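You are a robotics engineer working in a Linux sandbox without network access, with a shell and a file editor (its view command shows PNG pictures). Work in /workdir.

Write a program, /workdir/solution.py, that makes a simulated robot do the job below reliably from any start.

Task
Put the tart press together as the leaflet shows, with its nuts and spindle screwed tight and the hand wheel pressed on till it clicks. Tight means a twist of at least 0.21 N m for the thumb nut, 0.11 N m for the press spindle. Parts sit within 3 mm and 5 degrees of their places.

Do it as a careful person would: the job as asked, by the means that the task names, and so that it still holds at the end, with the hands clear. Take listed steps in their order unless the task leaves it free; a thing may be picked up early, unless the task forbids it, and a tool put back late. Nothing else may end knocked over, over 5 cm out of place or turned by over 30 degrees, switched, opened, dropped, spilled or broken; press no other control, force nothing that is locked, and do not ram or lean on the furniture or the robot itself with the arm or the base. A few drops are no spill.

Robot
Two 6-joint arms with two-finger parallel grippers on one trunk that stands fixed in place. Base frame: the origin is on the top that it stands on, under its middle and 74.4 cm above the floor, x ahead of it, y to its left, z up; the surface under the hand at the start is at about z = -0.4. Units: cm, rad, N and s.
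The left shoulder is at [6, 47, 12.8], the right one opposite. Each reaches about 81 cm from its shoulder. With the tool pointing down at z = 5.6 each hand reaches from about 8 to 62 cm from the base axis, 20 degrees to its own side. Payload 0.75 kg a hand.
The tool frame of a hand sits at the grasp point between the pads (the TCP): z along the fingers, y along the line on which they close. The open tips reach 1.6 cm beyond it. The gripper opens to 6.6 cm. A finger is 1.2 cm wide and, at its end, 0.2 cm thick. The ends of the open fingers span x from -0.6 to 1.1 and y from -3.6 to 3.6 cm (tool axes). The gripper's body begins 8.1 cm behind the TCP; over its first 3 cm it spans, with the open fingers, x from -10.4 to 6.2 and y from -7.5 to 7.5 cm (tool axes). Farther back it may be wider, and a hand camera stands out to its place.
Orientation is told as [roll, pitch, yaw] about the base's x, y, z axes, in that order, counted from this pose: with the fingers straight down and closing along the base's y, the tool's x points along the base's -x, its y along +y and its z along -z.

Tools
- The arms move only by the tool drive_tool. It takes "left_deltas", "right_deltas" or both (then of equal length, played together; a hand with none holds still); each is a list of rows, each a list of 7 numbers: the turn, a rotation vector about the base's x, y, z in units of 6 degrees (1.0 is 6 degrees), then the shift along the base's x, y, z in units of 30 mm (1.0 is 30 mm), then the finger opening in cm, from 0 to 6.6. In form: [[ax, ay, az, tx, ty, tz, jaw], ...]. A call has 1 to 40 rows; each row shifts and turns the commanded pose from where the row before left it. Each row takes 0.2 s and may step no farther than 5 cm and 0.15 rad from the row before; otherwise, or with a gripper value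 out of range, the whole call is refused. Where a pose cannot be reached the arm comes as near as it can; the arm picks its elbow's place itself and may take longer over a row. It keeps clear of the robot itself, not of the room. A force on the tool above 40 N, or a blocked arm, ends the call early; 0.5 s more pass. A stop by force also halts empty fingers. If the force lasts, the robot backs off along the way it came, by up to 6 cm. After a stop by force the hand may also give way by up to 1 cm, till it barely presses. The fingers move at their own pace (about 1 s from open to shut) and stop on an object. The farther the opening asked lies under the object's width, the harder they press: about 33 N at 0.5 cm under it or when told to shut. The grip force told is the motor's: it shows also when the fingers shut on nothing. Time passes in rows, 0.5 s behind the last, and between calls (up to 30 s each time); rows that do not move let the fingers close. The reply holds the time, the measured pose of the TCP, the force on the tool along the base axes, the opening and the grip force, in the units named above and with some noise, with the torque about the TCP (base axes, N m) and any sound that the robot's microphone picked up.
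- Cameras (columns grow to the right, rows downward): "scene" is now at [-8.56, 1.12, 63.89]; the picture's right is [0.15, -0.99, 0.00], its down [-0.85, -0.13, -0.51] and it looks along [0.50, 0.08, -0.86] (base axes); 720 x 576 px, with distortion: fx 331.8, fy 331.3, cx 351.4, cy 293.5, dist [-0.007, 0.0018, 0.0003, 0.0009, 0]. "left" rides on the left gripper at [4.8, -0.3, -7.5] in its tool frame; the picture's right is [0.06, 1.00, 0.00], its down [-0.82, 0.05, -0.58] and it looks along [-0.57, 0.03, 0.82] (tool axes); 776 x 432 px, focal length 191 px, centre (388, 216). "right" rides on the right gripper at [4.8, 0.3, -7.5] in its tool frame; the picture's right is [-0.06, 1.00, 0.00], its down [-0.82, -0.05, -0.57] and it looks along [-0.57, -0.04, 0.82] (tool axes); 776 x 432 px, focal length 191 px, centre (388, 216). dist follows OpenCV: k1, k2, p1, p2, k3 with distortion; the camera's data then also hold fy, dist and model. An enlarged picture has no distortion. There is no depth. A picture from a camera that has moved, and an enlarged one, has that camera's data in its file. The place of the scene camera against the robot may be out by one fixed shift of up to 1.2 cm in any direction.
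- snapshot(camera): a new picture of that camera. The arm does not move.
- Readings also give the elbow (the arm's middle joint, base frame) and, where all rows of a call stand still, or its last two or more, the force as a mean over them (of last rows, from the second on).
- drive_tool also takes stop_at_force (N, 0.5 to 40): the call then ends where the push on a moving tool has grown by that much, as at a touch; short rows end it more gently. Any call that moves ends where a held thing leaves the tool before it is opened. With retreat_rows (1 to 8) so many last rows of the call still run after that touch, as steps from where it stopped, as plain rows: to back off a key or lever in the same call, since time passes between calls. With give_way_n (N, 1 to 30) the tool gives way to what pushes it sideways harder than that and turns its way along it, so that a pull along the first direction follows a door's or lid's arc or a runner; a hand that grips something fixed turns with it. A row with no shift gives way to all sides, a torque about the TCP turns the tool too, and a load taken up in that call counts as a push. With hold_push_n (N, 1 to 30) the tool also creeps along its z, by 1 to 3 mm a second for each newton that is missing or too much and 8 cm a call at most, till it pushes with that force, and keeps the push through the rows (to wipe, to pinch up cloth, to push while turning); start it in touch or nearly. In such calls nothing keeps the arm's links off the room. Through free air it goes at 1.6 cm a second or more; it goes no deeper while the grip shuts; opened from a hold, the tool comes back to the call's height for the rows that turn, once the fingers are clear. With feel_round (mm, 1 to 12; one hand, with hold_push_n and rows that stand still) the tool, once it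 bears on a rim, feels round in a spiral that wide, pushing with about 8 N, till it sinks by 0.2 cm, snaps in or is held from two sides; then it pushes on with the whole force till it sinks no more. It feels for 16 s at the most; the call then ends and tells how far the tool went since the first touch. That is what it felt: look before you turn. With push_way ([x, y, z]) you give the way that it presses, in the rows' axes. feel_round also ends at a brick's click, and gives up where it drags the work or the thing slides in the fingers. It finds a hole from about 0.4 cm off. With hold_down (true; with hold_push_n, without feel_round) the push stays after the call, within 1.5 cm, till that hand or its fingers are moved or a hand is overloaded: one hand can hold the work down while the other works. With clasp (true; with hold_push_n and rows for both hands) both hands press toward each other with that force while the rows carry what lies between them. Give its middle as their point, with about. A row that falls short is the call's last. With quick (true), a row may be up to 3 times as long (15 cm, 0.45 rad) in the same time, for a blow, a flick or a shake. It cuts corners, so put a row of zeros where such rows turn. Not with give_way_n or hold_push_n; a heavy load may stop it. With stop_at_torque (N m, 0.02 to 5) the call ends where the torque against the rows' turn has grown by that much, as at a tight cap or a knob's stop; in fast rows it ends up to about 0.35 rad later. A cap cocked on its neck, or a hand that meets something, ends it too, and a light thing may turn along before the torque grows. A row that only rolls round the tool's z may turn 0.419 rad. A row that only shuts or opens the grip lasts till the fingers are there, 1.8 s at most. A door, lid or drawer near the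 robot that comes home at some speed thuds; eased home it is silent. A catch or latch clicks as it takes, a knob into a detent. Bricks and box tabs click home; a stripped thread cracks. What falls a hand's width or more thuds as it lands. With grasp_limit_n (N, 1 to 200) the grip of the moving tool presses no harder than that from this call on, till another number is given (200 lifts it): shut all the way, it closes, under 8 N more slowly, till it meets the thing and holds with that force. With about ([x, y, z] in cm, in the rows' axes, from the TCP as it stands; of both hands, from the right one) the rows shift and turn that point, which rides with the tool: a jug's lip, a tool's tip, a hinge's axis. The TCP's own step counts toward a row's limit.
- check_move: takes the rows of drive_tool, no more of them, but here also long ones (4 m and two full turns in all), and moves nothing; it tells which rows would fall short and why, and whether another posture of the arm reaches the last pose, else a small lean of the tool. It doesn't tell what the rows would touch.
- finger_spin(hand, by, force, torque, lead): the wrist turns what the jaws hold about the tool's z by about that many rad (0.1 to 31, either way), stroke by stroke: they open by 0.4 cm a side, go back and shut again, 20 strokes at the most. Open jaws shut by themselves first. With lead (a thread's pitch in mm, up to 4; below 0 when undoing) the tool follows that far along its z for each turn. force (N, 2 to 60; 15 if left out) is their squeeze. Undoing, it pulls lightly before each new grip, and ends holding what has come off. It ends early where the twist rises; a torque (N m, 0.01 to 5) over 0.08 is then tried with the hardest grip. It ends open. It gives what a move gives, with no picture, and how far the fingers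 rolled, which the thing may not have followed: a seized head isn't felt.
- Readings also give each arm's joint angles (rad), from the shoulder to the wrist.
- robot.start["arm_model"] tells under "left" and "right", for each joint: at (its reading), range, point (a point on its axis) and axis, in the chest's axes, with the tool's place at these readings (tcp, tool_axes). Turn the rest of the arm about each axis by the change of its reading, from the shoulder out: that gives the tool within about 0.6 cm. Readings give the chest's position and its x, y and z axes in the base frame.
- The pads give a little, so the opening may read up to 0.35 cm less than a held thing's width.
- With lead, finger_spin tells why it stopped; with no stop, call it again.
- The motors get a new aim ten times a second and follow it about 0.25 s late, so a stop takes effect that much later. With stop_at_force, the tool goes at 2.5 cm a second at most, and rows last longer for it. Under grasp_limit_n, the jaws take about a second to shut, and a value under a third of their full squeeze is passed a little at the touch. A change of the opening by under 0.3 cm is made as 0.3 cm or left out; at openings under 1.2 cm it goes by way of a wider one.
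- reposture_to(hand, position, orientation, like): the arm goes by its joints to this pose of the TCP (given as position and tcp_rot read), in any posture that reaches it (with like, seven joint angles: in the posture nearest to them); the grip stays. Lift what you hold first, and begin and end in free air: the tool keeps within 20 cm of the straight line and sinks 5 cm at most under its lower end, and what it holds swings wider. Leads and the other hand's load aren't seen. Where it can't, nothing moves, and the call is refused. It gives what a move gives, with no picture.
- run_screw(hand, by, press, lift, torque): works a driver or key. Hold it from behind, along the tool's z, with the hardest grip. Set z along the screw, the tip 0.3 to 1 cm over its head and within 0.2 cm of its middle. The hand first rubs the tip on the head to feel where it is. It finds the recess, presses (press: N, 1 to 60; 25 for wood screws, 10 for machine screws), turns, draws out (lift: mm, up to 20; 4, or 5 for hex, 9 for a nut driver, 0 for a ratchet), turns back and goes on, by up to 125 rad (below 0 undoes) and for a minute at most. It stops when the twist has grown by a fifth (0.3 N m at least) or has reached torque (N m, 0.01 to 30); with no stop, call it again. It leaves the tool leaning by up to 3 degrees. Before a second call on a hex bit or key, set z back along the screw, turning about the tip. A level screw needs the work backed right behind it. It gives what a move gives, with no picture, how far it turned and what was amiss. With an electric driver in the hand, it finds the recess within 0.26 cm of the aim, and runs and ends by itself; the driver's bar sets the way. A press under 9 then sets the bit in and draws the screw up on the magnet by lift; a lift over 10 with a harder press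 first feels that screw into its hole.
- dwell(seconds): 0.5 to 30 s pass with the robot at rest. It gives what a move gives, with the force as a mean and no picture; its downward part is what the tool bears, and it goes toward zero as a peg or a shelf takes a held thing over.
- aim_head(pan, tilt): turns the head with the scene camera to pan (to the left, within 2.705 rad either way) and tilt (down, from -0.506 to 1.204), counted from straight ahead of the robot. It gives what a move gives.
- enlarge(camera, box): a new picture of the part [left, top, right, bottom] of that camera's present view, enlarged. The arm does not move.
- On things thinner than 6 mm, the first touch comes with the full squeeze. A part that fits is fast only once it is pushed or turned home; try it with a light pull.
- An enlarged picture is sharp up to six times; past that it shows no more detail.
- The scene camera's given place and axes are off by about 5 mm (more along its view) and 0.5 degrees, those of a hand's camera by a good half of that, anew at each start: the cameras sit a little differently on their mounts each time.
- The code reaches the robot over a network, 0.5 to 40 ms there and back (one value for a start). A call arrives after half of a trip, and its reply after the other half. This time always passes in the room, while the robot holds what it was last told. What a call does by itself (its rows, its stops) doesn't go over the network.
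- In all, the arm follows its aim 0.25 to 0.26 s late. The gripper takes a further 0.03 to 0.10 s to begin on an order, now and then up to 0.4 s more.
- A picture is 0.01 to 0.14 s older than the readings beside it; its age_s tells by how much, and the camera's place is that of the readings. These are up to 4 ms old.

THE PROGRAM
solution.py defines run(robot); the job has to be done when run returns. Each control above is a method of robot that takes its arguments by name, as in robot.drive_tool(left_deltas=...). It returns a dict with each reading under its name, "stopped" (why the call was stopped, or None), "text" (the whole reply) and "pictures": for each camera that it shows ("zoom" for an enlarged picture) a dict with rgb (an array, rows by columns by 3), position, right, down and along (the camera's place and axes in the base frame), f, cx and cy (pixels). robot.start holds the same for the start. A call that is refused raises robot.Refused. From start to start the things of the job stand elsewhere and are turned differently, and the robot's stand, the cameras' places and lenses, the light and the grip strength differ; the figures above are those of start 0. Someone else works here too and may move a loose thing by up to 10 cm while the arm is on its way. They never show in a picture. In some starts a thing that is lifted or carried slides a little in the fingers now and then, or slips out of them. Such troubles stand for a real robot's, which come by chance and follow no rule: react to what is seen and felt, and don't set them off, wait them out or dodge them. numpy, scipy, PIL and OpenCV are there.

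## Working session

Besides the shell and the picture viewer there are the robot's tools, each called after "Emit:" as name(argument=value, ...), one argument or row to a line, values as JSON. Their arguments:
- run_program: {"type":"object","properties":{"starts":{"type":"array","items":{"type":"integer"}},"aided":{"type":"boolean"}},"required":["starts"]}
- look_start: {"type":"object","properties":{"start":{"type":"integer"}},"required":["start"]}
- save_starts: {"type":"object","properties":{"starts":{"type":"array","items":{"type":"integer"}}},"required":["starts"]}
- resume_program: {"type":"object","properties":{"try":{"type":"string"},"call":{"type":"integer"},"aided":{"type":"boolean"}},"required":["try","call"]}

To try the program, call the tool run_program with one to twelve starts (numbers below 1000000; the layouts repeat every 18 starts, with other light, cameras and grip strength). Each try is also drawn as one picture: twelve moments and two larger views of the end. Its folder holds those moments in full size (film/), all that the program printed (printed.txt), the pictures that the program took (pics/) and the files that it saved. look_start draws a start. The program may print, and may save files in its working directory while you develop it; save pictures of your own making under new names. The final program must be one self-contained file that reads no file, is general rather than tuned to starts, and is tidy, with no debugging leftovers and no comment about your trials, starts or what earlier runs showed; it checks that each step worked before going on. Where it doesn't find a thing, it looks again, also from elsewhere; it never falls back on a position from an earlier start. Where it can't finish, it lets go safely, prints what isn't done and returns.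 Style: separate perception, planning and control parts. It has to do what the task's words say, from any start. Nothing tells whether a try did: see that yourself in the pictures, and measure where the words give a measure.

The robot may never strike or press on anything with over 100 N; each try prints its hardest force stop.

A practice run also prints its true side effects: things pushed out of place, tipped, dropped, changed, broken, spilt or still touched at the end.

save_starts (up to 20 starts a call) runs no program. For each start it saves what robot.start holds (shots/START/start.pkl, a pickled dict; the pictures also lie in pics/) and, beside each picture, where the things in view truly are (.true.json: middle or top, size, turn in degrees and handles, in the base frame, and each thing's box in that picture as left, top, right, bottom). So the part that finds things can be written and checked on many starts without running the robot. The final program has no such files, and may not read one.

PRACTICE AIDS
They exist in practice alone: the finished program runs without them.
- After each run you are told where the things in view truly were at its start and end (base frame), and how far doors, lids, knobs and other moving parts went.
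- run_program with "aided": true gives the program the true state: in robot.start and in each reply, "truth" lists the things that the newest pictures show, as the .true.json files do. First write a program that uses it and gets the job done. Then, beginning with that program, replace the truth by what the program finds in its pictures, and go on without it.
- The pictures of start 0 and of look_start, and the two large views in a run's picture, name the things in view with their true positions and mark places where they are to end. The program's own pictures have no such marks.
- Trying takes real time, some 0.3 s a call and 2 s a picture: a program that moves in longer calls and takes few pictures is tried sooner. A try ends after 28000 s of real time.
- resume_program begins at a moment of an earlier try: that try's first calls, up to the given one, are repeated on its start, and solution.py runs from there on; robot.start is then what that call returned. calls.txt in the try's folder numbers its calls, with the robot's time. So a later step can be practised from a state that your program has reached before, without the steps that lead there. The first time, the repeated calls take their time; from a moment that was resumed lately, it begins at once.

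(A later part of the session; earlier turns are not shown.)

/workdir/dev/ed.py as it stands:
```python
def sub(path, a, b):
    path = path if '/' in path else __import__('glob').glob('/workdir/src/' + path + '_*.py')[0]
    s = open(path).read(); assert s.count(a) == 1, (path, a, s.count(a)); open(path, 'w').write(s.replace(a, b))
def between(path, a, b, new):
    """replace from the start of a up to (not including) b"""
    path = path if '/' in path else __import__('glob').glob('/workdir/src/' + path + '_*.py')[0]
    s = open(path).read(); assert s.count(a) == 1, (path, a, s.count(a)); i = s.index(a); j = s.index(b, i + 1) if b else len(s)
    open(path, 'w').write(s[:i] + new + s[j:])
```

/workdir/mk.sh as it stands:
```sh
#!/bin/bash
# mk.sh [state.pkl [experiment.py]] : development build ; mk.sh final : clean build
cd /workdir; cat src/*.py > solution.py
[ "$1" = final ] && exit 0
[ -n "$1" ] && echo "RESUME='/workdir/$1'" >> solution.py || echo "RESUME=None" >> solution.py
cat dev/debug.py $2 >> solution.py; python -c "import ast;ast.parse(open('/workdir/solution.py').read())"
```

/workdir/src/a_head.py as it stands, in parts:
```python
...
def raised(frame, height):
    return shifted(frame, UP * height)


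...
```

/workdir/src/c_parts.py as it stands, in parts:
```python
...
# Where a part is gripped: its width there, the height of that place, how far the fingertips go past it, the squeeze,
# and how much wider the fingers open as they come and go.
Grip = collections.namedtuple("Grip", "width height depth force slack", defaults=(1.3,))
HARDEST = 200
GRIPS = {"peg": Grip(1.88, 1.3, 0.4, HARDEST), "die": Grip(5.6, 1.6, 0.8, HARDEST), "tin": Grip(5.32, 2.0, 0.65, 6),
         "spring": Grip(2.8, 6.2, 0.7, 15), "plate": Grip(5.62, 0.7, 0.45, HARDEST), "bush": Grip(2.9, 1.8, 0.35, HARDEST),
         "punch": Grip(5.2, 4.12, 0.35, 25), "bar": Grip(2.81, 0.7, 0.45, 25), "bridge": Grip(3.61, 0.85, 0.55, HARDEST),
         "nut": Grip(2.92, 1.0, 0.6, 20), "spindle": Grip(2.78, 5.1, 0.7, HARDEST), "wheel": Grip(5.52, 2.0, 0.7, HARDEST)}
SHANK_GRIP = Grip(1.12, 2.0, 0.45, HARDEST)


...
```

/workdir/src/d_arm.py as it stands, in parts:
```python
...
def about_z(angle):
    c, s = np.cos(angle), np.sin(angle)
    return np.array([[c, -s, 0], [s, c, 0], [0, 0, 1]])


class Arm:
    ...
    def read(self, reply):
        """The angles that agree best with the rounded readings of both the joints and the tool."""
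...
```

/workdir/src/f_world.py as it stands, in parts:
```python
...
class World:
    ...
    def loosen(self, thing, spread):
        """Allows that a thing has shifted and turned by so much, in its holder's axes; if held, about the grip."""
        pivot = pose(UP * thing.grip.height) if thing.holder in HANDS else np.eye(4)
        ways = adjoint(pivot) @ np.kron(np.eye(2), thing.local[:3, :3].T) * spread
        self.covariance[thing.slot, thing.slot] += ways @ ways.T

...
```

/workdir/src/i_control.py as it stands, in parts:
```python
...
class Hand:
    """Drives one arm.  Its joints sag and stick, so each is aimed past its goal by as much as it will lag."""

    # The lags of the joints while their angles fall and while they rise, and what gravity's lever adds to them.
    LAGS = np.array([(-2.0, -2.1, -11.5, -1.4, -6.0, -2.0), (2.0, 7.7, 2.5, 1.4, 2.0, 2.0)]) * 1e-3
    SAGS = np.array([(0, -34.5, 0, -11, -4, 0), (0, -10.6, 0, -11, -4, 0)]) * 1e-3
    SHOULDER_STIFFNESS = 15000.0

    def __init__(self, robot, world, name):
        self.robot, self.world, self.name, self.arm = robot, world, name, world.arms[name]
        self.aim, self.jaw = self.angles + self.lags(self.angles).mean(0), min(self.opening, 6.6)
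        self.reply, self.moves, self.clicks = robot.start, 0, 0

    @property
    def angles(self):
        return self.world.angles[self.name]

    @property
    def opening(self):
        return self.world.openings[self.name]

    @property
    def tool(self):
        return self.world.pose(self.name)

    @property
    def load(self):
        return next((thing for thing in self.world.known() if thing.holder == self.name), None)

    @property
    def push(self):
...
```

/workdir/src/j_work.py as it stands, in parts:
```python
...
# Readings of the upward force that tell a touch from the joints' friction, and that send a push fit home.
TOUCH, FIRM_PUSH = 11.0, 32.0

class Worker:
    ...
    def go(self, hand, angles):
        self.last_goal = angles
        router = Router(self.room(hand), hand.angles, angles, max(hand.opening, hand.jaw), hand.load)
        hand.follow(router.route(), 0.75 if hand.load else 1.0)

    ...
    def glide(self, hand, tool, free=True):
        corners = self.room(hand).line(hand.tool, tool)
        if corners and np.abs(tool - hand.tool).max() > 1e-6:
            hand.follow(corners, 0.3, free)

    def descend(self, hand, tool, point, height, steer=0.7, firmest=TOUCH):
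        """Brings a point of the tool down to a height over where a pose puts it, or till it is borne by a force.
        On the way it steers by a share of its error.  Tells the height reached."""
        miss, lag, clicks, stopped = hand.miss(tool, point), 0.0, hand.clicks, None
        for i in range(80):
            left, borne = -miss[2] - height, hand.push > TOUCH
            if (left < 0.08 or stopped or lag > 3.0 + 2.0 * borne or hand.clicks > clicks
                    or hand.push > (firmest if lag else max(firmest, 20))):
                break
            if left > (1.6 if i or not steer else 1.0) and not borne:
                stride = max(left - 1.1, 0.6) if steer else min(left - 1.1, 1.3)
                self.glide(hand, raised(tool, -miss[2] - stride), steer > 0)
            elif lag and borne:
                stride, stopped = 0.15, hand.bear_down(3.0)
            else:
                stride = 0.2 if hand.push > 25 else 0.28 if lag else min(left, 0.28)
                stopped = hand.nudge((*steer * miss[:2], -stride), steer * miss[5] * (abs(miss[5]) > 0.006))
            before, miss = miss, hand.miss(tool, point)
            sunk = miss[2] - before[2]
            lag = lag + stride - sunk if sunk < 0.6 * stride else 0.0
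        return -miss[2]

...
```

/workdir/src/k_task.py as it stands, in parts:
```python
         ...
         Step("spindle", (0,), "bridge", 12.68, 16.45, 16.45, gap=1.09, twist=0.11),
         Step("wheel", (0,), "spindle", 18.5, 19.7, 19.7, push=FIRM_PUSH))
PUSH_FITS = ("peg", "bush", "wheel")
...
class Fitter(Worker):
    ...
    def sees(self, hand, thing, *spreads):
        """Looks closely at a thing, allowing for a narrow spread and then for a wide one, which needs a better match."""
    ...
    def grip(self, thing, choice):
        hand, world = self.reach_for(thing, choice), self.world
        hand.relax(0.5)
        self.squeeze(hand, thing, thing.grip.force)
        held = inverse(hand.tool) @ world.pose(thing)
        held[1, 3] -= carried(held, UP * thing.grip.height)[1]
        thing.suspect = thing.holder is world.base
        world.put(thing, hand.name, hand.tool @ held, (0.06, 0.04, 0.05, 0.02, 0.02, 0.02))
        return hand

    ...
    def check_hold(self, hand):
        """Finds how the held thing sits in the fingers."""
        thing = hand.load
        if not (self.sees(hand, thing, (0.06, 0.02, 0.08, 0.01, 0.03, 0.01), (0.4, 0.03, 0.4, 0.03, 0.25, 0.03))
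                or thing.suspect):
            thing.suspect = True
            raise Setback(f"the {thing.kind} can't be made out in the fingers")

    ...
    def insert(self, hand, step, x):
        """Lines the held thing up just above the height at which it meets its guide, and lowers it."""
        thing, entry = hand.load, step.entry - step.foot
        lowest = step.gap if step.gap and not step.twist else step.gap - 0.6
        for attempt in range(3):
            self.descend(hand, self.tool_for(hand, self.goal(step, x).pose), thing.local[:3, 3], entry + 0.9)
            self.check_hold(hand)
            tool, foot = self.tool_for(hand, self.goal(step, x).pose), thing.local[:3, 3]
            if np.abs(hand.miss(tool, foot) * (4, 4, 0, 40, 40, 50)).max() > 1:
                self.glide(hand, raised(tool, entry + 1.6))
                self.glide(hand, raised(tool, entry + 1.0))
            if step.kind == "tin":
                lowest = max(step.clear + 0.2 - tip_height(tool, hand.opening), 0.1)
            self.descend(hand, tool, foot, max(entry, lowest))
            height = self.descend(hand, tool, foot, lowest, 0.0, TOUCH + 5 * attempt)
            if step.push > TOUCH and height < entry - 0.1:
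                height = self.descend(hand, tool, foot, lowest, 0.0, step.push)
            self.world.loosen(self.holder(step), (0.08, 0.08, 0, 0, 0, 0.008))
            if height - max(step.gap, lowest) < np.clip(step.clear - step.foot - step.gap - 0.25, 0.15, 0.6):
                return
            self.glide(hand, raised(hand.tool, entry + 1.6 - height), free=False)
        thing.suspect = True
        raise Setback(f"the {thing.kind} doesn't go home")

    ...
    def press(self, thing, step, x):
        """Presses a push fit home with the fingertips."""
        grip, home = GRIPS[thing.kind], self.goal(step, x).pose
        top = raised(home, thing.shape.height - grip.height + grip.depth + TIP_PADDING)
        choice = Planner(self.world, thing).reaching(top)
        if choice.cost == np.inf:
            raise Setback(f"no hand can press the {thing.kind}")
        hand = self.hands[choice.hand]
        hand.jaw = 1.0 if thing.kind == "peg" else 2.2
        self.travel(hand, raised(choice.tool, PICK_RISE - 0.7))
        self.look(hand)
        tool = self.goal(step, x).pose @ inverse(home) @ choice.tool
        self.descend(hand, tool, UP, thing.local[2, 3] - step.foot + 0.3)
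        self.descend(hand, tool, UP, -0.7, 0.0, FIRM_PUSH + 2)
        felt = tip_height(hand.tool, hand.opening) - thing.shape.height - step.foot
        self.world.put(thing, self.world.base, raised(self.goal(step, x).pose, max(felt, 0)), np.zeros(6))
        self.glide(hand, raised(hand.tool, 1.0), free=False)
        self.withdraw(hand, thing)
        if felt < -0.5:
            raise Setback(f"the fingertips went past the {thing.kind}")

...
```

View /tmp/m.png

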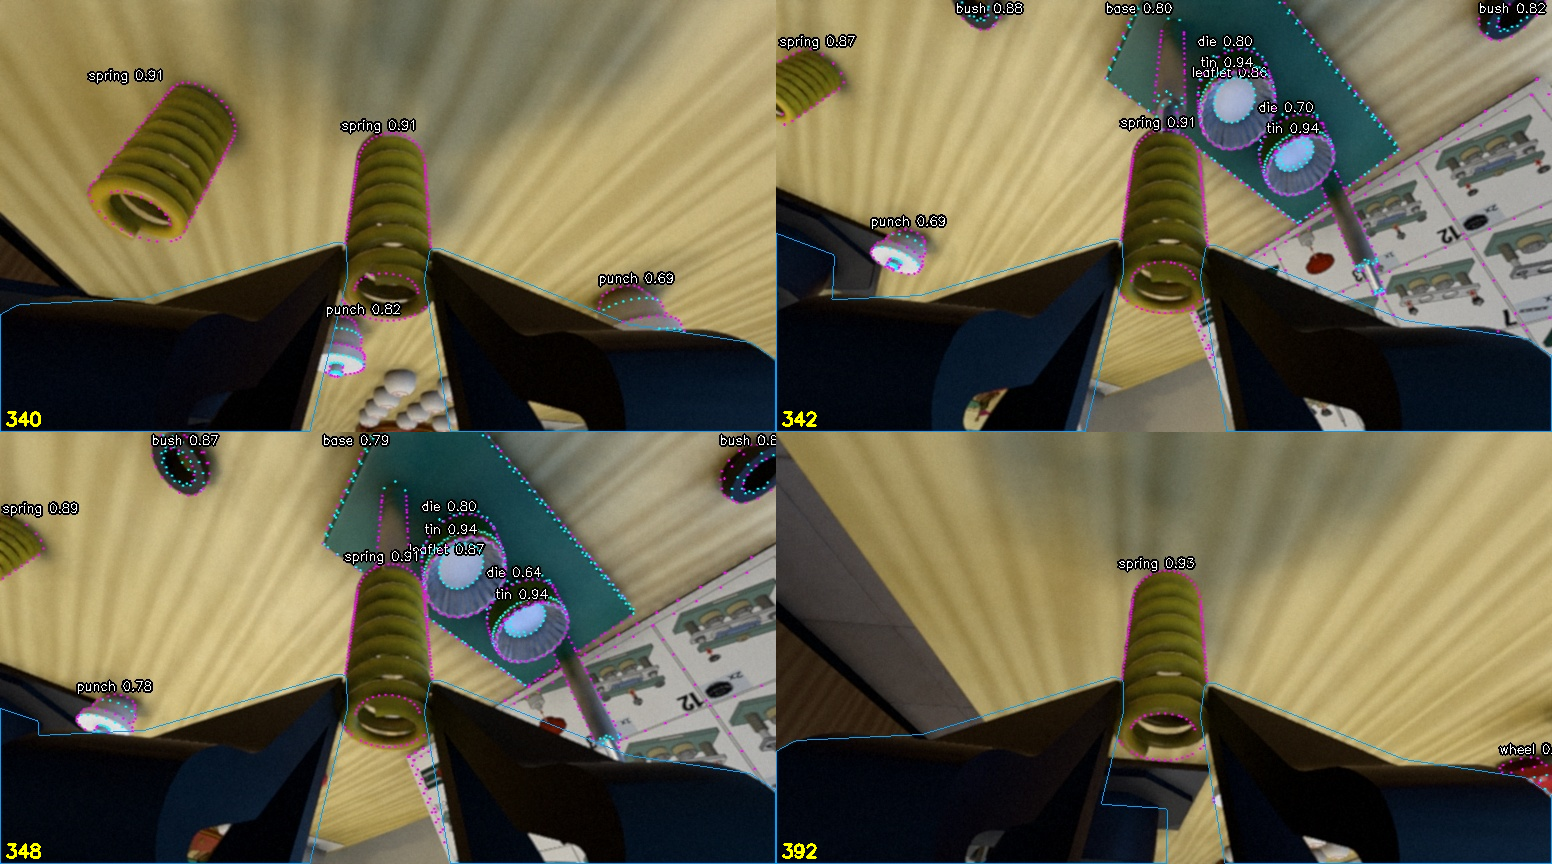

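```bash
cd /workdir && cat > /tmp/e.py <<'E'
exec(open('/workdir/dev/ed.py').read())
sub('c','''# and how much wider the fingers open as they come and go.
Grip = collections.namedtuple("Grip", "width height depth force slack", defaults=(1.3,))''','''# how far it is apt to tilt in the fingers, and how much wider these open as they come and go.
Grip = collections.namedtuple("Grip", "width height depth force tilt slack", defaults=(0.02, 1.3))''')
between('c','GRIPS = {','SHANK_GRIP','''GRIPS = {"peg": Grip(1.88, 1.3, 0.4, HARDEST), "die": Grip(5.6, 1.6, 0.8, HARDEST), "tin": Grip(5.32, 2.0, 0.65, 6),
         "spring": Grip(2.8, 6.2, 0.7, 15, 0.005), "plate": Grip(5.62, 0.7, 0.45, HARDEST),
         "bush": Grip(2.9, 1.8, 0.35, HARDEST), "punch": Grip(5.2, 4.12, 0.35, 25), "bar": Grip(2.81, 0.7, 0.45, 25),
         "bridge": Grip(3.61, 0.85, 0.55, HARDEST), "nut": Grip(2.92, 1.0, 0.6, 20),
         "spindle": Grip(2.78, 5.1, 0.7, HARDEST), "wheel": Grip(5.52, 2.0, 0.7, HARDEST)}
''')
sub('k','(0.06, 0.04, 0.05, 0.02, 0.02, 0.02))','(0.06, 0.04, 0.05) + (thing.grip.tilt,) * 3)')
sub('k','''        if not (self.sees(hand, thing, (0.06, 0.02, 0.08, 0.01, 0.03, 0.01), (0.4, 0.03, 0.4, 0.03, 0.25, 0.03))
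                or thing.suspect):''','''        firm = (0.06, 0.02, 0.08, *np.multiply(thing.grip.tilt, (0.5, 1.5, 0.5)))
        if not (self.sees(hand, thing, firm, (0.4, 0.03, 0.4, 0.03, 0.25, 0.03)) or thing.suspect):''')
sub('k','''                return
            self.glide(hand, raised(hand.tool, entry + 1.6 - height), free=False)''','''                return
            self.world.loosen(thing, (0, 0, 0, 0.01, 0.015, 0))
            self.glide(hand, raised(hand.tool, entry + 1.6 - height), free=False)''')
sub('k','FIRM_PUSH + 2','FIRM_PUSH')
sub('j','11.0, 32.0','11.0, 33.0')
sub('j','lag > 3.0 + 2.0 * borne','lag > 3.0 + 4.0 * borne')
sub('j','elif lag and borne:','elif lag and borne and hand.force[0] > 0:')
sub('j','0.2 if hand.push > 25','0.16 if hand.push > 25')
sub('i','''    @property
    def push(self):
        """The upward force on the tool, less the share of the false radial force that a stretched arm shows."""
        outward, _, upward = self.reply[self.name + "_ft_force"] @ about_z(self.angles[0])
''','''    @property
    def force(self):
        """The force on the tool: outward, sideways and upward."""
        return self.reply[self.name + "_ft_force"] @ about_z(self.angles[0])

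    @property
    def push(self):
        """The upward force on the tool, less the share of the false radial force that a stretched arm shows."""
        outward, _, upward = self.force
''')
sub('i','SHOULDER_STIFFNESS = 15000.0','SHOULDER_STIFFNESS = 20000.0')
E
cat dev/ed.py; python /tmp/e.py && grep -n "Grip(\|slack\|_replace" src/*.py && sed -n 55,68p src/c_parts.py && ./mk.sh && echo ok
```

```text
def sub(path, a, b):
    path = path if '/' in path else __import__('glob').glob('/workdir/src/' + path + '_*.py')[0]
    s = open(path).read(); assert s.count(a) == 1, (path, a, s.count(a)); open(path, 'w').write(s.replace(a, b))
def between(path, a, b, new):
    """replace from the start of a up to (not including) b"""
    path = path if '/' in path else __import__('glob').glob('/workdir/src/' + path + '_*.py')[0]
    s = open(path).read(); assert s.count(a) == 1, (path, a, s.count(a)); i = s.index(a); j = s.index(b, i + 1) if b else len(s)
    open(path, 'w').write(s[:i] + new + s[j:])
src/c_parts.py:57:Grip = collections.namedtuple("Grip", "width height depth force tilt slack", defaults=(0.02, 1.3))
src/c_parts.py:59:GRIPS = {"peg": Grip(1.88, 1.3, 0.4, HARDEST), "die": Grip(5.6, 1.6, 0.8, HARDEST), "tin": Grip(5.32, 2.0, 0.65, 6),
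src/c_parts.py:60:         "spring": Grip(2.8, 6.2, 0.7, 15, 0.005), "plate": Grip(5.62, 0.7, 0.45, HARDEST),
src/c_parts.py:61:         "bush": Grip(2.9, 1.8, 0.35, HARDEST), "punch": Grip(5.2, 4.12, 0.35, 25), "bar": Grip(2.81, 0.7, 0.45, 25),
src/c_parts.py:62:         "bridge": Grip(3.61, 0.85, 0.55, HARDEST), "nut": Grip(2.92, 1.0, 0.6, 20),
src/c_parts.py:63:         "spindle": Grip(2.78, 5.1, 0.7, HARDEST), "wheel": Grip(5.52, 2.0, 0.7, HARDEST)}
src/c_parts.py:64:SHANK_GRIP = Grip(1.12, 2.0, 0.45, HARDEST)
src/e_picture.py:66:    def edge_layers(self, slack):
src/e_picture.py:67:        """For eight directions: how clear an edge of that direction lies within slack pixels."""
src/e_picture.py:76:        return np.stack([cv2.blur(cv2.dilate(strength * ((direction == i) | (direction == (i - 1) % 8)), disc(slack)),
src/e_picture.py:77:                                  (slack | 1, slack | 1)) for i in range(8)])
src/g_detect.py:191:    def _edge_scores(self, shape, frame, shifts, turns, slack):
src/g_detect.py:197:        values = np.where(self.free.take(cells), self.layers(slack).take(cells + layer * self.free.size), 90)
src/h_plan.py:214:    return grip.width, min(grip.width + grip.slack, 6.6)
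src/h_plan.py:273:                best = cheapest([best, taking._replace(cost=cost)])
src/h_plan.py:278:        return cheapest(choice._replace(cost=choice.cost + 3 * abs(tilt))
src/h_plan.py:327:        takings = [(abs(tilt), choice._replace(cost=choice.cost + 0.5 * abs(along)))
src/h_plan.py:332:            fitting = [choice._replace(cost=choice.cost + 2 * max(abs(tilt - lean), abs(tilt - next_lean)))
src/h_plan.py:342:        usual = self.usual._replace(depth=0.25) if self.thing.holder and self.thing.kind == "tin" else self.usual
src/h_plan.py:343:        for grip in [usual] + [SHANK_GRIP] * (self.thing.kind == "spindle") + [usual._replace(slack=0.6)]:
# Where a part is gripped: its width there, the height of that place, how far the fingertips go past it, the squeeze,
# how far it is apt to tilt in the fingers, and how much wider these open as they come and go.
Grip = collections.namedtuple("Grip", "width height depth force tilt slack", defaults=(0.02, 1.3))
HARDEST = 200
GRIPS = {"peg": Grip(1.88, 1.3, 0.4, HARDEST), "die": Grip(5.6, 1.6, 0.8, HARDEST), "tin": Grip(5.32, 2.0, 0.65, 6),
         "spring": Grip(2.8, 6.2, 0.7, 15, 0.005), "plate": Grip(5.62, 0.7, 0.45, HARDEST),
         "bush": Grip(2.9, 1.8, 0.35, HARDEST), "punch": Grip(5.2, 4.12, 0.35, 25), "bar": Grip(2.81, 0.7, 0.45, 25),
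         "bridge": Grip(3.61, 0.85, 0.55, HARDEST), "nut": Grip(2.92, 1.0, 0.6, 20),
         "spindle": Grip(2.78, 5.1, 0.7, HARDEST), "wheel": Grip(5.52, 2.0, 0.7, HARDEST)}
SHANK_GRIP = Grip(1.12, 2.0, 0.45, HARDEST)


# ======================================================================
# The robot's build
ok
```

Emit:
run_program(
  starts=[72,73,75,77,84,85,86,88,80,83],
)

```text
start 72: the program ran to its end; ended at 1821 s after 1393 calls; force stops 0; side effects: none; picture: runs/043_start72/film.png
truly, at the start (base frame, cm): tart press base middle [39.3, 13.4, 7.9], turned -93.0 degrees; centring peg middle [48.9, 22.4, 0.4], turned 146.0 degrees; cup die middle [25.4, -15.6, 0.8], turned 173.0 degrees; fluted tart tin middle [47.6, -21.2, 0.6], turned -179.0 degrees; pillar spring middle [50.8, -14.0, 3.0], turned 16.0 degrees; guide bush middle [20.6, 16.3, 0.6], turned 64.0 degrees; shell punch middle [34.9, -15.5, 2.3], turned -53.0 degrees; centring peg middle [41.4, -6.4, 0.4], turned -138.0 degrees; cup die middle [25.7, 6.0, 0.8], turned 112.0 degrees; fluted tart tin middle [49.2, -1.5, 0.6], turned 118.0 degrees; pillar spring middle [27.5, -22.5, 3.0], turned 85.0 degrees; guide bush middle [17.6, 7.3, 0.6], turned 20.0 degrees; shell punch middle [9.9, -28.0, 2.3], turned 97.0 degrees; punch plate middle [16.9, 26.2, 0.1], turned 160.0 degrees; pressure bar middle [47.8, 37.3, 0.1], turned 132.0 degrees; press bridge middle [38.1, 40.4, 0.7], turned -89.0 degrees
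truly, at the end (base frame, cm): tart press base middle [39.3, 13.4, 7.9], turned -93.0 degrees; cup die middle [39.5, 17.0, 3.6], turned -155.0 degrees; fluted tart tin middle [39.4, 17.1, 4.6], turned -109.0 degrees; pillar spring middle [38.8, 3.7, 5.2], turned 84.0 degrees; guide bush middle [39.9, 23.0, 9.8], turned 94.0 degrees; shell punch middle [39.2, 9.6, 9.1], turned 11.0 degrees; cup die middle [39.2, 9.6, 3.6], turned -135.0 degrees; fluted tart tin middle [39.2, 9.5, 4.6], turned 117.0 degrees; pillar spring middle [39.9, 23.0, 5.2], turned 157.0 degrees; guide bush middle [38.8, 3.6, 9.8], turned 53.0 degrees; shell punch middle [39.6, 17.0, 9.1], turned 120.0 degrees; punch plate middle [39.3, 13.3, 9.3], turned 87.0 degrees; pressure bar middle [39.4, 13.3, 11.5], turned 87.0 degrees; press bridge middle [39.3, 13.4, 14.7], turned -93.0 degrees; thumb nut middle [39.9, 23.0, 15.9], turned 30.0 degrees; thumb nut middle [38.8, 3.7, 15.9], turned -122.0 degrees
The press is put together.

start 73: the program ran to its end; ended at 1641 s after 1280 calls; force stops 0; side effects: none; picture: runs/043_start73/film.png
truly, at the start (base frame, cm): tart press base middle [36.1, 3.9, 7.9], turned -90.0 degrees; centring peg middle [12.5, 20.2, 0.4], turned 163.0 degrees; cup die middle [24.3, 2.7, 0.8], turned 35.0 degrees; fluted tart tin middle [43.1, -24.2, 0.6], turned -92.0 degrees; pillar spring middle [35.4, -40.9, 3.0], turned 13.0 degrees; guide bush middle [25.8, -5.5, 0.6], turned -164.0 degrees; shell punch middle [40.6, -16.3, 2.3], turned 92.0 degrees; centring peg middle [34.1, -11.9, 0.4], turned -98.0 degrees; cup die middle [8.5, -14.7, 0.8], turned -36.0 degrees; fluted tart tin middle [22.5, -30.0, 0.6], turned -3.0 degrees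; pillar spring middle [15.7, -34.6, 3.0], turned -153.0 degrees; guide bush middle [10.9, -2.8, 0.6], turned -75.0 degrees; shell punch middle [55.0, -29.4, 2.3], turned -62.0 degrees; punch plate middle [21.8, 38.2, 0.1], turned -87.0 degrees; pressure bar middle [41.2, 23.6, 0.1], turned 165.0 degrees; press bridge middle [30.3, 37.4, 0.7], turned -82.0 degrees
truly, at the end (base frame, cm): tart press base middle [36.1, 3.9, 7.9], turned -90.0 degrees; cup die middle [36.1, 0.1, 3.6], turned 154.0 degrees; fluted tart tin middle [36.1, 0.1, 4.6], turned 152.0 degrees; pillar spring middle [36.0, -5.8, 5.2], turned 119.0 degrees; guide bush middle [36.1, -5.7, 9.9], turned -154.0 degrees; shell punch middle [36.1, 0.2, 9.2], turned 100.0 degrees; cup die middle [36.1, 7.7, 3.6], turned -161.0 degrees; fluted tart tin middle [36.2, 7.7, 4.6], turned -87.0 degrees; pillar spring middle [36.0, 13.7, 5.2], turned -101.0 degrees; guide bush middle [36.1, 13.6, 9.9], turned -72.0 degrees; shell punch middle [36.1, 7.6, 9.2], turned 22.0 degrees; punch plate middle [36.1, 3.9, 9.3], turned 90.0 degrees; pressure bar middle [36.1, 4.0, 11.5], turned 90.0 degrees; press bridge middle [36.0, 4.0, 14.7], turned -90.0 degrees; thumb nut middle [36.1, -5.8, 15.9], turned -103.0 degrees; thumb nut middle [36.0, 13.6, 15.9], turned -48.0 degrees
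The press is put together.

start 75: the program ran to its end; ended at 1545 s after 1208 calls; force stops 0; side effects: none; picture: runs/043_start75/film.png
truly, at the start (base frame, cm): tart press base middle [31.3, 6.0, 8.3], turned 77.0 degrees; centring peg middle [49.0, 14.1, 0.9], turned -60.0 degrees; cup die middle [35.9, -22.2, 1.3], turned -64.0 degrees; fluted tart tin middle [9.8, -5.0, 1.0], turned -82.0 degrees; pillar spring middle [42.7, -12.6, 3.5], turned -103.0 degrees; guide bush middle [49.0, -2.0, 1.1], turned 138.0 degrees; shell punch middle [26.6, -19.4, 2.7], turned 26.0 degrees; centring peg middle [17.8, 12.3, 0.9], turned -4.0 degrees; cup die middle [48.1, -32.4, 1.3], turned 86.0 degrees; fluted tart tin middle [12.4, -24.0, 1.0], turned -125.0 degrees; pillar spring middle [24.0, -11.1, 3.5], turned 6.0 degrees; guide bush middle [13.8, 12.6, 1.1], turned 89.0 degrees; shell punch middle [55.8, -20.8, 2.7], turned 144.0 degrees; punch plate middle [24.8, 37.2, 0.6], turned 73.0 degrees; pressure bar middle [56.7, 40.8, 0.6], turned -13.0 degrees; press bridge middle [5.7, 19.4, 1.2], turned -93.0 degrees
truly, at the end (base frame, cm): tart press base middle [31.3, 6.0, 8.3], turned 77.0 degrees; cup die middle [30.6, 2.4, 4.1], turned 15.0 degrees; fluted tart tin middle [30.5, 2.4, 5.0], turned -98.0 degrees; pillar spring middle [33.5, 15.5, 5.7], turned -27.0 degrees; guide bush middle [29.2, -3.5, 10.3], turned 158.0 degrees; shell punch middle [30.6, 2.3, 9.6], turned 34.0 degrees; cup die middle [32.2, 9.7, 4.1], turned -155.0 degrees; fluted tart tin middle [32.2, 9.6, 5.0], turned -54.0 degrees; pillar spring middle [29.2, -3.6, 5.7], turned 2.0 degrees; guide bush middle [33.5, 15.4, 10.3], turned 113.0 degrees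; shell punch middle [32.2, 9.5, 9.6], turned -140.0 degrees; punch plate middle [31.4, 5.9, 9.8], turned 77.0 degrees; pressure bar middle [31.4, 5.8, 12.0], turned -103.0 degrees; press bridge middle [31.4, 5.9, 15.2], turned -103.0 degrees; thumb nut middle [29.2, -3.5, 16.4], turned -160.0 degrees; thumb nut middle [33.5, 15.4, 16.4], turned 1.0 degrees
The press is put together.

start 77: the program ran to its end; ended at 1641 s after 1266 calls; force stops 0; side effects: none; picture: runs/043_start77/film.png
truly, at the start (base frame, cm): tart press base middle [35.2, 4.9, 8.1], turned -84.0 degrees; centring peg middle [22.9, 10.5, 0.6], turned -125.0 degrees; cup die middle [16.1, 4.2, 1.0], turned 98.0 degrees; fluted tart tin middle [21.4, -22.3, 0.8], turned 76.0 degrees; pillar spring middle [14.3, -23.2, 3.2], turned -143.0 degrees; guide bush middle [48.7, 8.1, 0.8], turned 39.0 degrees; shell punch middle [16.2, -10.1, 2.5], turned 145.0 degrees; centring peg middle [8.5, 8.9, 0.6], turned 71.0 degrees; cup die middle [30.4, -29.7, 1.0], turned 119.0 degrees; fluted tart tin middle [55.1, -25.6, 0.8], turned 4.0 degrees; pillar spring middle [31.9, -17.3, 3.2], turned 72.0 degrees; guide bush middle [41.2, -17.1, 0.8], turned -179.0 degrees; shell punch middle [47.0, -1.4, 2.5], turned -3.0 degrees; punch plate middle [21.3, 32.1, 0.3], turned -119.0 degrees; pressure bar middle [52.1, 39.1, 0.3], turned -134.0 degrees; press bridge middle [33.3, 42.6, 0.9], turned -91.0 degrees
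truly, at the end (base frame, cm): tart press base middle [35.2, 4.9, 8.1], turned -84.0 degrees; cup die middle [35.6, 1.1, 3.8], turned -127.0 degrees; fluted tart tin middle [35.6, 1.0, 4.8], turned 84.0 degrees; pillar spring middle [34.3, 14.5, 5.4], turned -98.0 degrees; guide bush middle [34.2, 14.5, 10.1], turned 33.0 degrees; shell punch middle [34.9, 8.5, 9.4], turned 168.0 degrees; cup die middle [34.9, 8.6, 3.8], turned 49.0 degrees; fluted tart tin middle [34.8, 8.6, 4.8], turned 48.0 degrees; pillar spring middle [36.3, -4.9, 5.4], turned 78.0 degrees; guide bush middle [36.2, -4.7, 10.1], turned -167.0 degrees; shell punch middle [35.7, 1.2, 9.4], turned -14.0 degrees; punch plate middle [35.2, 4.9, 9.5], turned -84.0 degrees; pressure bar middle [35.3, 4.8, 11.7], turned 96.0 degrees; press bridge middle [35.2, 4.9, 14.9], turned -84.0 degrees; thumb nut middle [34.2, 14.5, 16.1], turned -71.0 degrees; thumb nut middle [36.2, -4.8, 16.1], turned -177.0 degrees
The press is put together.

start 84: the program ran to its end; ended at 1836 s after 1406 calls; force stops 0; side effects: none; picture: runs/043_start84/film.png
truly, at the start (base frame, cm): tart press base middle [36.7, 9.1, 7.9], turned -88.0 degrees; centring peg middle [45.5, 33.4, 0.5], turned 96.0 degrees; cup die middle [24.2, -8.4, 0.9], turned -85.0 degrees; fluted tart tin middle [33.7, -10.5, 0.6], turned 105.0 degrees; pillar spring middle [26.2, -21.9, 3.1], turned 77.0 degrees; guide bush middle [23.1, 4.4, 0.7], turned 119.0 degrees; shell punch middle [47.8, -26.5, 2.3], turned 87.0 degrees; centring peg middle [46.1, 1.4, 0.5], turned 87.0 degrees; cup die middle [9.4, -17.3, 0.9], turned 73.0 degrees; fluted tart tin middle [45.6, -18.0, 0.6], turned -133.0 degrees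; pillar spring middle [37.6, -31.6, 3.1], turned 41.0 degrees; guide bush middle [8.2, 2.1, 0.7], turned 24.0 degrees; shell punch middle [19.0, -38.1, 2.3], turned -174.0 degrees; punch plate middle [17.3, 28.7, 0.2], turned -11.0 degrees; pressure bar middle [35.0, 29.1, 0.2], turned -86.0 degrees; press bridge middle [26.6, 55.4, 0.8], turned -11.0 degrees
truly, at the end (base frame, cm): tart press base middle [36.7, 9.1, 7.9], turned -88.0 degrees; cup die middle [36.9, 5.3, 3.7], turned -55.0 degrees; fluted tart tin middle [36.9, 5.3, 4.6], turned 139.0 degrees; pillar spring middle [37.0, -0.7, 5.3], turned -4.0 degrees; guide bush middle [37.1, -0.6, 9.9], turned 103.0 degrees; shell punch middle [36.9, 5.4, 9.2], turned 77.0 degrees; cup die middle [36.6, 12.8, 3.7], turned -141.0 degrees; fluted tart tin middle [36.6, 12.9, 4.6], turned -77.0 degrees; pillar spring middle [36.4, 18.7, 5.3], turned 120.0 degrees; guide bush middle [36.4, 18.7, 9.9], turned 25.0 degrees; shell punch middle [36.7, 12.8, 9.2], turned 56.0 degrees; punch plate middle [36.8, 9.1, 9.4], turned -88.0 degrees; pressure bar middle [36.8, 9.1, 11.6], turned 92.0 degrees; press bridge middle [36.7, 9.1, 14.8], turned 92.0 degrees; thumb nut middle [37.1, -0.6, 16.0], turned 56.0 degrees; thumb nut middle [36.3, 18.8, 16.0], turned -33.0 degrees
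The press is put together.

start 85: the program ran to its end; ended at 1551 s after 1239 calls; force stops 0; side effects: none; picture: runs/043_start85/film.png
truly, at the start (base frame, cm): tart press base middle [39.1, 21.2, 7.5], turned -94.0 degrees; centring peg middle [48.0, 15.1, 0.0], turned -74.0 degrees; cup die middle [7.9, -10.3, 0.4], turned 159.0 degrees; fluted tart tin middle [33.1, 1.9, 0.2], turned -88.0 degrees; pillar spring middle [24.9, -16.4, 2.6], turned -90.0 degrees; guide bush middle [37.3, -8.3, 0.2], turned 158.0 degrees; shell punch middle [51.1, 25.4, 1.9], turned -167.0 degrees; centring peg middle [28.1, 11.7, 0.0], turned -112.0 degrees; cup die middle [17.3, 11.3, 0.4], turned -1.0 degrees; fluted tart tin middle [23.6, 18.8, 0.2], turned 72.0 degrees; pillar spring middle [29.5, -6.9, 2.6], turned -23.0 degrees; guide bush middle [29.5, 30.0, 0.2], turned -147.0 degrees; shell punch middle [46.7, -5.0, 1.9], turned -15.0 degrees; punch plate middle [21.2, 62.0, -0.3], turned -12.0 degrees; pressure bar middle [61.1, 54.7, -0.3], turned -95.0 degrees; press bridge middle [39.2, 51.5, 0.3], turned -94.0 degrees
truly, at the end (base frame, cm): tart press base middle [39.1, 21.2, 7.5], turned -94.0 degrees; cup die middle [39.4, 24.8, 3.2], turned -76.0 degrees; fluted tart tin middle [39.3, 24.8, 4.2], turned -85.0 degrees; pillar spring middle [39.8, 31.0, 4.8], turned -22.0 degrees; guide bush middle [38.4, 11.5, 9.5], turned 168.0 degrees; shell punch middle [38.8, 17.5, 8.8], turned 163.0 degrees; cup die middle [38.9, 17.5, 3.2], turned 113.0 degrees; fluted tart tin middle [39.0, 17.5, 4.2], turned 51.0 degrees; pillar spring middle [38.3, 11.6, 4.8], turned -3.0 degrees; guide bush middle [39.8, 30.9, 9.5], turned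 -143.0 degrees; shell punch middle [39.4, 24.9, 8.8], turned 48.0 degrees; punch plate middle [39.0, 21.2, 8.9], turned -94.0 degrees; pressure bar middle [39.2, 21.2, 11.1], turned -94.0 degrees; press bridge middle [39.2, 21.2, 14.3], turned 86.0 degrees; thumb nut middle [38.4, 11.6, 15.5], turned 2.0 degrees; thumb nut middle [39.8, 30.9, 15.5], turned -123.0 degrees
The press is put together.

start 86: the program ran to its end; ended at 1584 s after 1240 calls; force stops 0; side effects: none; picture: runs/043_start86/film.png
truly, at the start (base frame, cm): tart press base middle [33.1, 13.0, 7.5], turned -92.0 degrees; centring peg middle [16.3, 27.9, 0.0], turned 170.0 degrees; cup die middle [23.9, -13.8, 0.4], turned -146.0 degrees; fluted tart tin middle [60.3, -17.0, 0.2], turned -55.0 degrees; pillar spring middle [26.1, -6.1, 2.6], turned 71.0 degrees; guide bush middle [19.4, 13.3, 0.2], turned 103.0 degrees; shell punch middle [11.2, -2.1, 1.9], turned -80.0 degrees; centring peg middle [23.1, 17.7, 0.0], turned -83.0 degrees; cup die middle [23.1, -30.4, 0.4], turned -76.0 degrees; fluted tart tin middle [40.4, -7.6, 0.2], turned -13.0 degrees; pillar spring middle [17.8, -3.8, 2.6], turned 152.0 degrees; guide bush middle [31.8, -14.6, 0.2], turned -121.0 degrees; shell punch middle [44.9, 3.5, 1.9], turned 175.0 degrees; punch plate middle [21.2, 51.3, -0.3], turned 94.0 degrees; pressure bar middle [38.9, 33.2, -0.3], turned 96.0 degrees; press bridge middle [31.7, 43.6, 0.3], turned -90.0 degrees
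truly, at the end (base frame, cm): tart press base middle [33.1, 13.0, 7.5], turned -92.0 degrees; cup die middle [33.0, 9.2, 3.2], turned -121.0 degrees; fluted tart tin middle [33.3, 16.7, 4.2], turned -159.0 degrees; pillar spring middle [32.6, 3.2, 4.8], turned 94.0 degrees; guide bush middle [32.7, 3.3, 9.5], turned -21.0 degrees; shell punch middle [33.3, 16.5, 8.8], turned -80.0 degrees; cup die middle [33.3, 16.7, 3.2], turned -32.0 degrees; fluted tart tin middle [33.0, 9.2, 4.2], turned -7.0 degrees; pillar spring middle [33.6, 22.7, 4.8], turned -179.0 degrees; guide bush middle [33.5, 22.6, 9.5], turned -67.0 degrees; shell punch middle [33.0, 9.2, 8.8], turned 170.0 degrees; punch plate middle [33.1, 12.9, 8.9], turned 87.0 degrees; pressure bar middle [33.2, 12.9, 11.1], turned 87.0 degrees; press bridge middle [33.1, 12.9, 14.3], turned -93.0 degrees; thumb nut middle [32.7, 3.3, 15.5], turned 88.0 degrees; thumb nut middle [33.5, 22.7, 15.5], turned 59.0 degrees
The press is put together.

start 88: the program ran to its end; ended at 1850 s after 1445 calls; force stops 0; side effects: none; picture: runs/043_start88/film.png
truly, at the start (base frame, cm): tart press base middle [35.8, 11.4, 7.5], turned -88.0 degrees; centring peg middle [46.1, 14.5, 0.0], turned 61.0 degrees; cup die middle [65.1, -16.1, 0.4], turned -144.0 degrees; fluted tart tin middle [58.1, -27.0, 0.2], turned 102.0 degrees; pillar spring middle [17.9, 6.9, 2.6], turned 48.0 degrees; guide bush middle [26.5, 1.5, 0.2], turned 65.0 degrees; shell punch middle [35.9, -8.7, 1.9], turned 54.0 degrees; centring peg middle [47.0, 22.0, 0.0], turned -139.0 degrees; cup die middle [16.0, -34.7, 0.4], turned 177.0 degrees; fluted tart tin middle [43.9, -6.4, 0.2], turned 3.0 degrees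; pillar spring middle [24.3, -15.5, 2.6], turned 119.0 degrees; guide bush middle [24.7, -21.5, 0.2], turned 110.0 degrees; shell punch middle [16.7, -24.3, 1.9], turned 176.0 degrees; punch plate middle [11.5, 15.1, -0.3], turned 173.0 degrees; pressure bar middle [10.7, 29.4, -0.3], turned -89.0 degrees; press bridge middle [25.8, 44.8, 0.3], turned 75.0 degrees
truly, at the end (base frame, cm): tart press base middle [35.8, 11.4, 7.5], turned -88.0 degrees; cup die middle [36.0, 7.6, 3.2], turned 101.0 degrees; fluted tart tin middle [35.7, 15.0, 4.2], turned -83.0 degrees; pillar spring middle [36.1, 1.7, 4.8], turned 140.0 degrees; guide bush middle [36.2, 1.7, 9.5], turned 37.0 degrees; shell punch middle [36.0, 7.6, 8.8], turned 58.0 degrees; cup die middle [35.8, 15.0, 3.2], turned -165.0 degrees; fluted tart tin middle [36.0, 7.6, 4.2], turned 57.0 degrees; pillar spring middle [35.5, 21.1, 4.8], turned 177.0 degrees; guide bush middle [35.6, 21.0, 9.5], turned -180.0 degrees; shell punch middle [35.8, 15.0, 8.8], turned -130.0 degrees; punch plate middle [35.9, 11.3, 8.9], turned 92.0 degrees; pressure bar middle [36.0, 11.3, 11.1], turned -88.0 degrees; press bridge middle [35.8, 11.5, 14.3], turned -88.0 degrees; thumb nut middle [36.1, 1.7, 15.5], turned -37.0 degrees; thumb nut middle [35.5, 21.1, 15.5], turned -51.0 degrees
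The press is put together.

start 80: the program ran to its end; ended at 1652 s after 1254 calls; force stops 0; side effects: none; picture: runs/043_start80/film.png
truly, at the start (base frame, cm): tart press base middle [39.3, 8.0, 7.6], turned -172.0 degrees; centring peg middle [38.9, 19.6, 0.2], turned 41.0 degrees; cup die middle [30.9, -23.2, 0.6], turned -34.0 degrees; fluted tart tin middle [34.4, -7.2, 0.3], turned -103.0 degrees; pillar spring middle [18.8, -13.9, 2.8], turned 120.0 degrees; guide bush middle [45.7, 23.2, 0.4], turned 152.0 degrees; shell punch middle [40.8, -21.9, 2.0], turned -177.0 degrees; centring peg middle [23.4, -12.4, 0.2], turned -75.0 degrees; cup die middle [44.3, -6.3, 0.6], turned -96.0 degrees; fluted tart tin middle [28.8, -37.6, 0.3], turned -57.0 degrees; pillar spring middle [10.0, -16.2, 2.8], turned -114.0 degrees; guide bush middle [18.7, -1.7, 0.4], turned 11.0 degrees; shell punch middle [19.1, -34.4, 2.0], turned -111.0 degrees; punch plate middle [24.6, 34.1, -0.1], turned -86.0 degrees; pressure bar middle [10.7, 15.6, -0.1], turned -52.0 degrees; press bridge middle [34.4, 39.7, 0.5], turned -96.0 degrees
truly, at the end (base frame, cm): tart press base middle [39.3, 8.0, 7.6], turned -172.0 degrees; cup die middle [43.1, 8.4, 3.4], turned -51.0 degrees; fluted tart tin middle [35.7, 7.3, 4.3], turned -168.0 degrees; pillar spring middle [29.7, 6.6, 5.0], turned 143.0 degrees; guide bush middle [49.0, 9.3, 9.6], turned 79.0 degrees; shell punch middle [35.7, 7.4, 8.9], turned -106.0 degrees; cup die middle [35.8, 7.3, 3.4], turned -151.0 degrees; fluted tart tin middle [43.1, 8.4, 4.3], turned 73.0 degrees; guide bush middle [29.8, 6.5, 9.6], turned 29.0 degrees; shell punch middle [43.1, 8.4, 8.9], turned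 -50.0 degrees; punch plate middle [39.4, 8.0, 9.1], turned -172.0 degrees; pressure bar middle [39.3, 8.0, 11.3], turned 8.0 degrees; press bridge middle [39.3, 7.9, 14.5], turned -172.0 degrees; thumb nut middle [29.7, 6.6, 15.7], turned -169.0 degrees; thumb nut middle [48.9, 9.4, 15.7], turned 16.0 degrees; press spindle middle [39.3, 7.9, 15.5], turned -130.0 degrees
The press is put together.

start 83: the program ran to its end; ended at 1716 s after 1307 calls; force stops 0; side effects: none; picture: runs/043_start83/film.png
truly, at the start (base frame, cm): tart press base middle [38.6, 2.4, 7.8], turned -95.0 degrees; centring peg middle [45.6, 34.3, 0.4], turned -10.0 degrees; cup die middle [14.5, -24.3, 0.8], turned -73.0 degrees; fluted tart tin middle [24.2, -29.7, 0.5], turned 126.0 degrees; pillar spring middle [38.2, -39.9, 3.0], turned 135.0 degrees; guide bush middle [35.0, -14.3, 0.6], turned -4.0 degrees; shell punch middle [47.1, -18.3, 2.2], turned 56.0 degrees; centring peg middle [26.1, -9.7, 0.4], turned -166.0 degrees; cup die middle [9.9, -11.5, 0.8], turned 51.0 degrees; fluted tart tin middle [24.0, 3.2, 0.5], turned 160.0 degrees; pillar spring middle [30.9, -21.4, 3.0], turned 65.0 degrees; guide bush middle [25.5, 10.7, 0.6], turned 67.0 degrees; shell punch middle [35.3, -30.1, 2.2], turned -87.0 degrees; punch plate middle [12.4, 24.4, 0.1], turned -139.0 degrees; pressure bar middle [50.8, 17.3, 0.1], turned 108.0 degrees; press bridge middle [37.5, 31.1, 0.7], turned -95.0 degrees
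truly, at the end (base frame, cm): tart press base middle [38.7, 2.4, 7.8], turned -95.0 degrees; cup die middle [39.0, 6.2, 3.6], turned 21.0 degrees; fluted tart tin middle [39.1, 6.2, 4.5], turned -118.0 degrees; pillar spring middle [39.5, 12.1, 5.2], turned -127.0 degrees; guide bush middle [37.9, -7.2, 9.8], turned -59.0 degrees; shell punch middle [38.3, -1.3, 9.1], turned 79.0 degrees; cup die middle [38.4, -1.1, 3.6], turned 20.0 degrees; fluted tart tin middle [38.3, -1.2, 4.5], turned 158.0 degrees; pillar spring middle [37.9, -7.3, 5.2], turned 79.0 degrees; guide bush middle [39.5, 12.1, 9.8], turned 75.0 degrees; shell punch middle [39.0, 6.1, 9.1], turned -21.0 degrees; punch plate middle [38.6, 2.4, 9.3], turned 85.0 degrees; pressure bar middle [38.7, 2.3, 11.5], turned 85.0 degrees; press bridge middle [38.6, 2.5, 14.7], turned 85.0 degrees; thumb nut middle [37.9, -7.3, 15.9], turned -180.0 degrees; thumb nut middle [39.4, 12.1, 15.9], turned -19.0 degrees
The press is put together.
```

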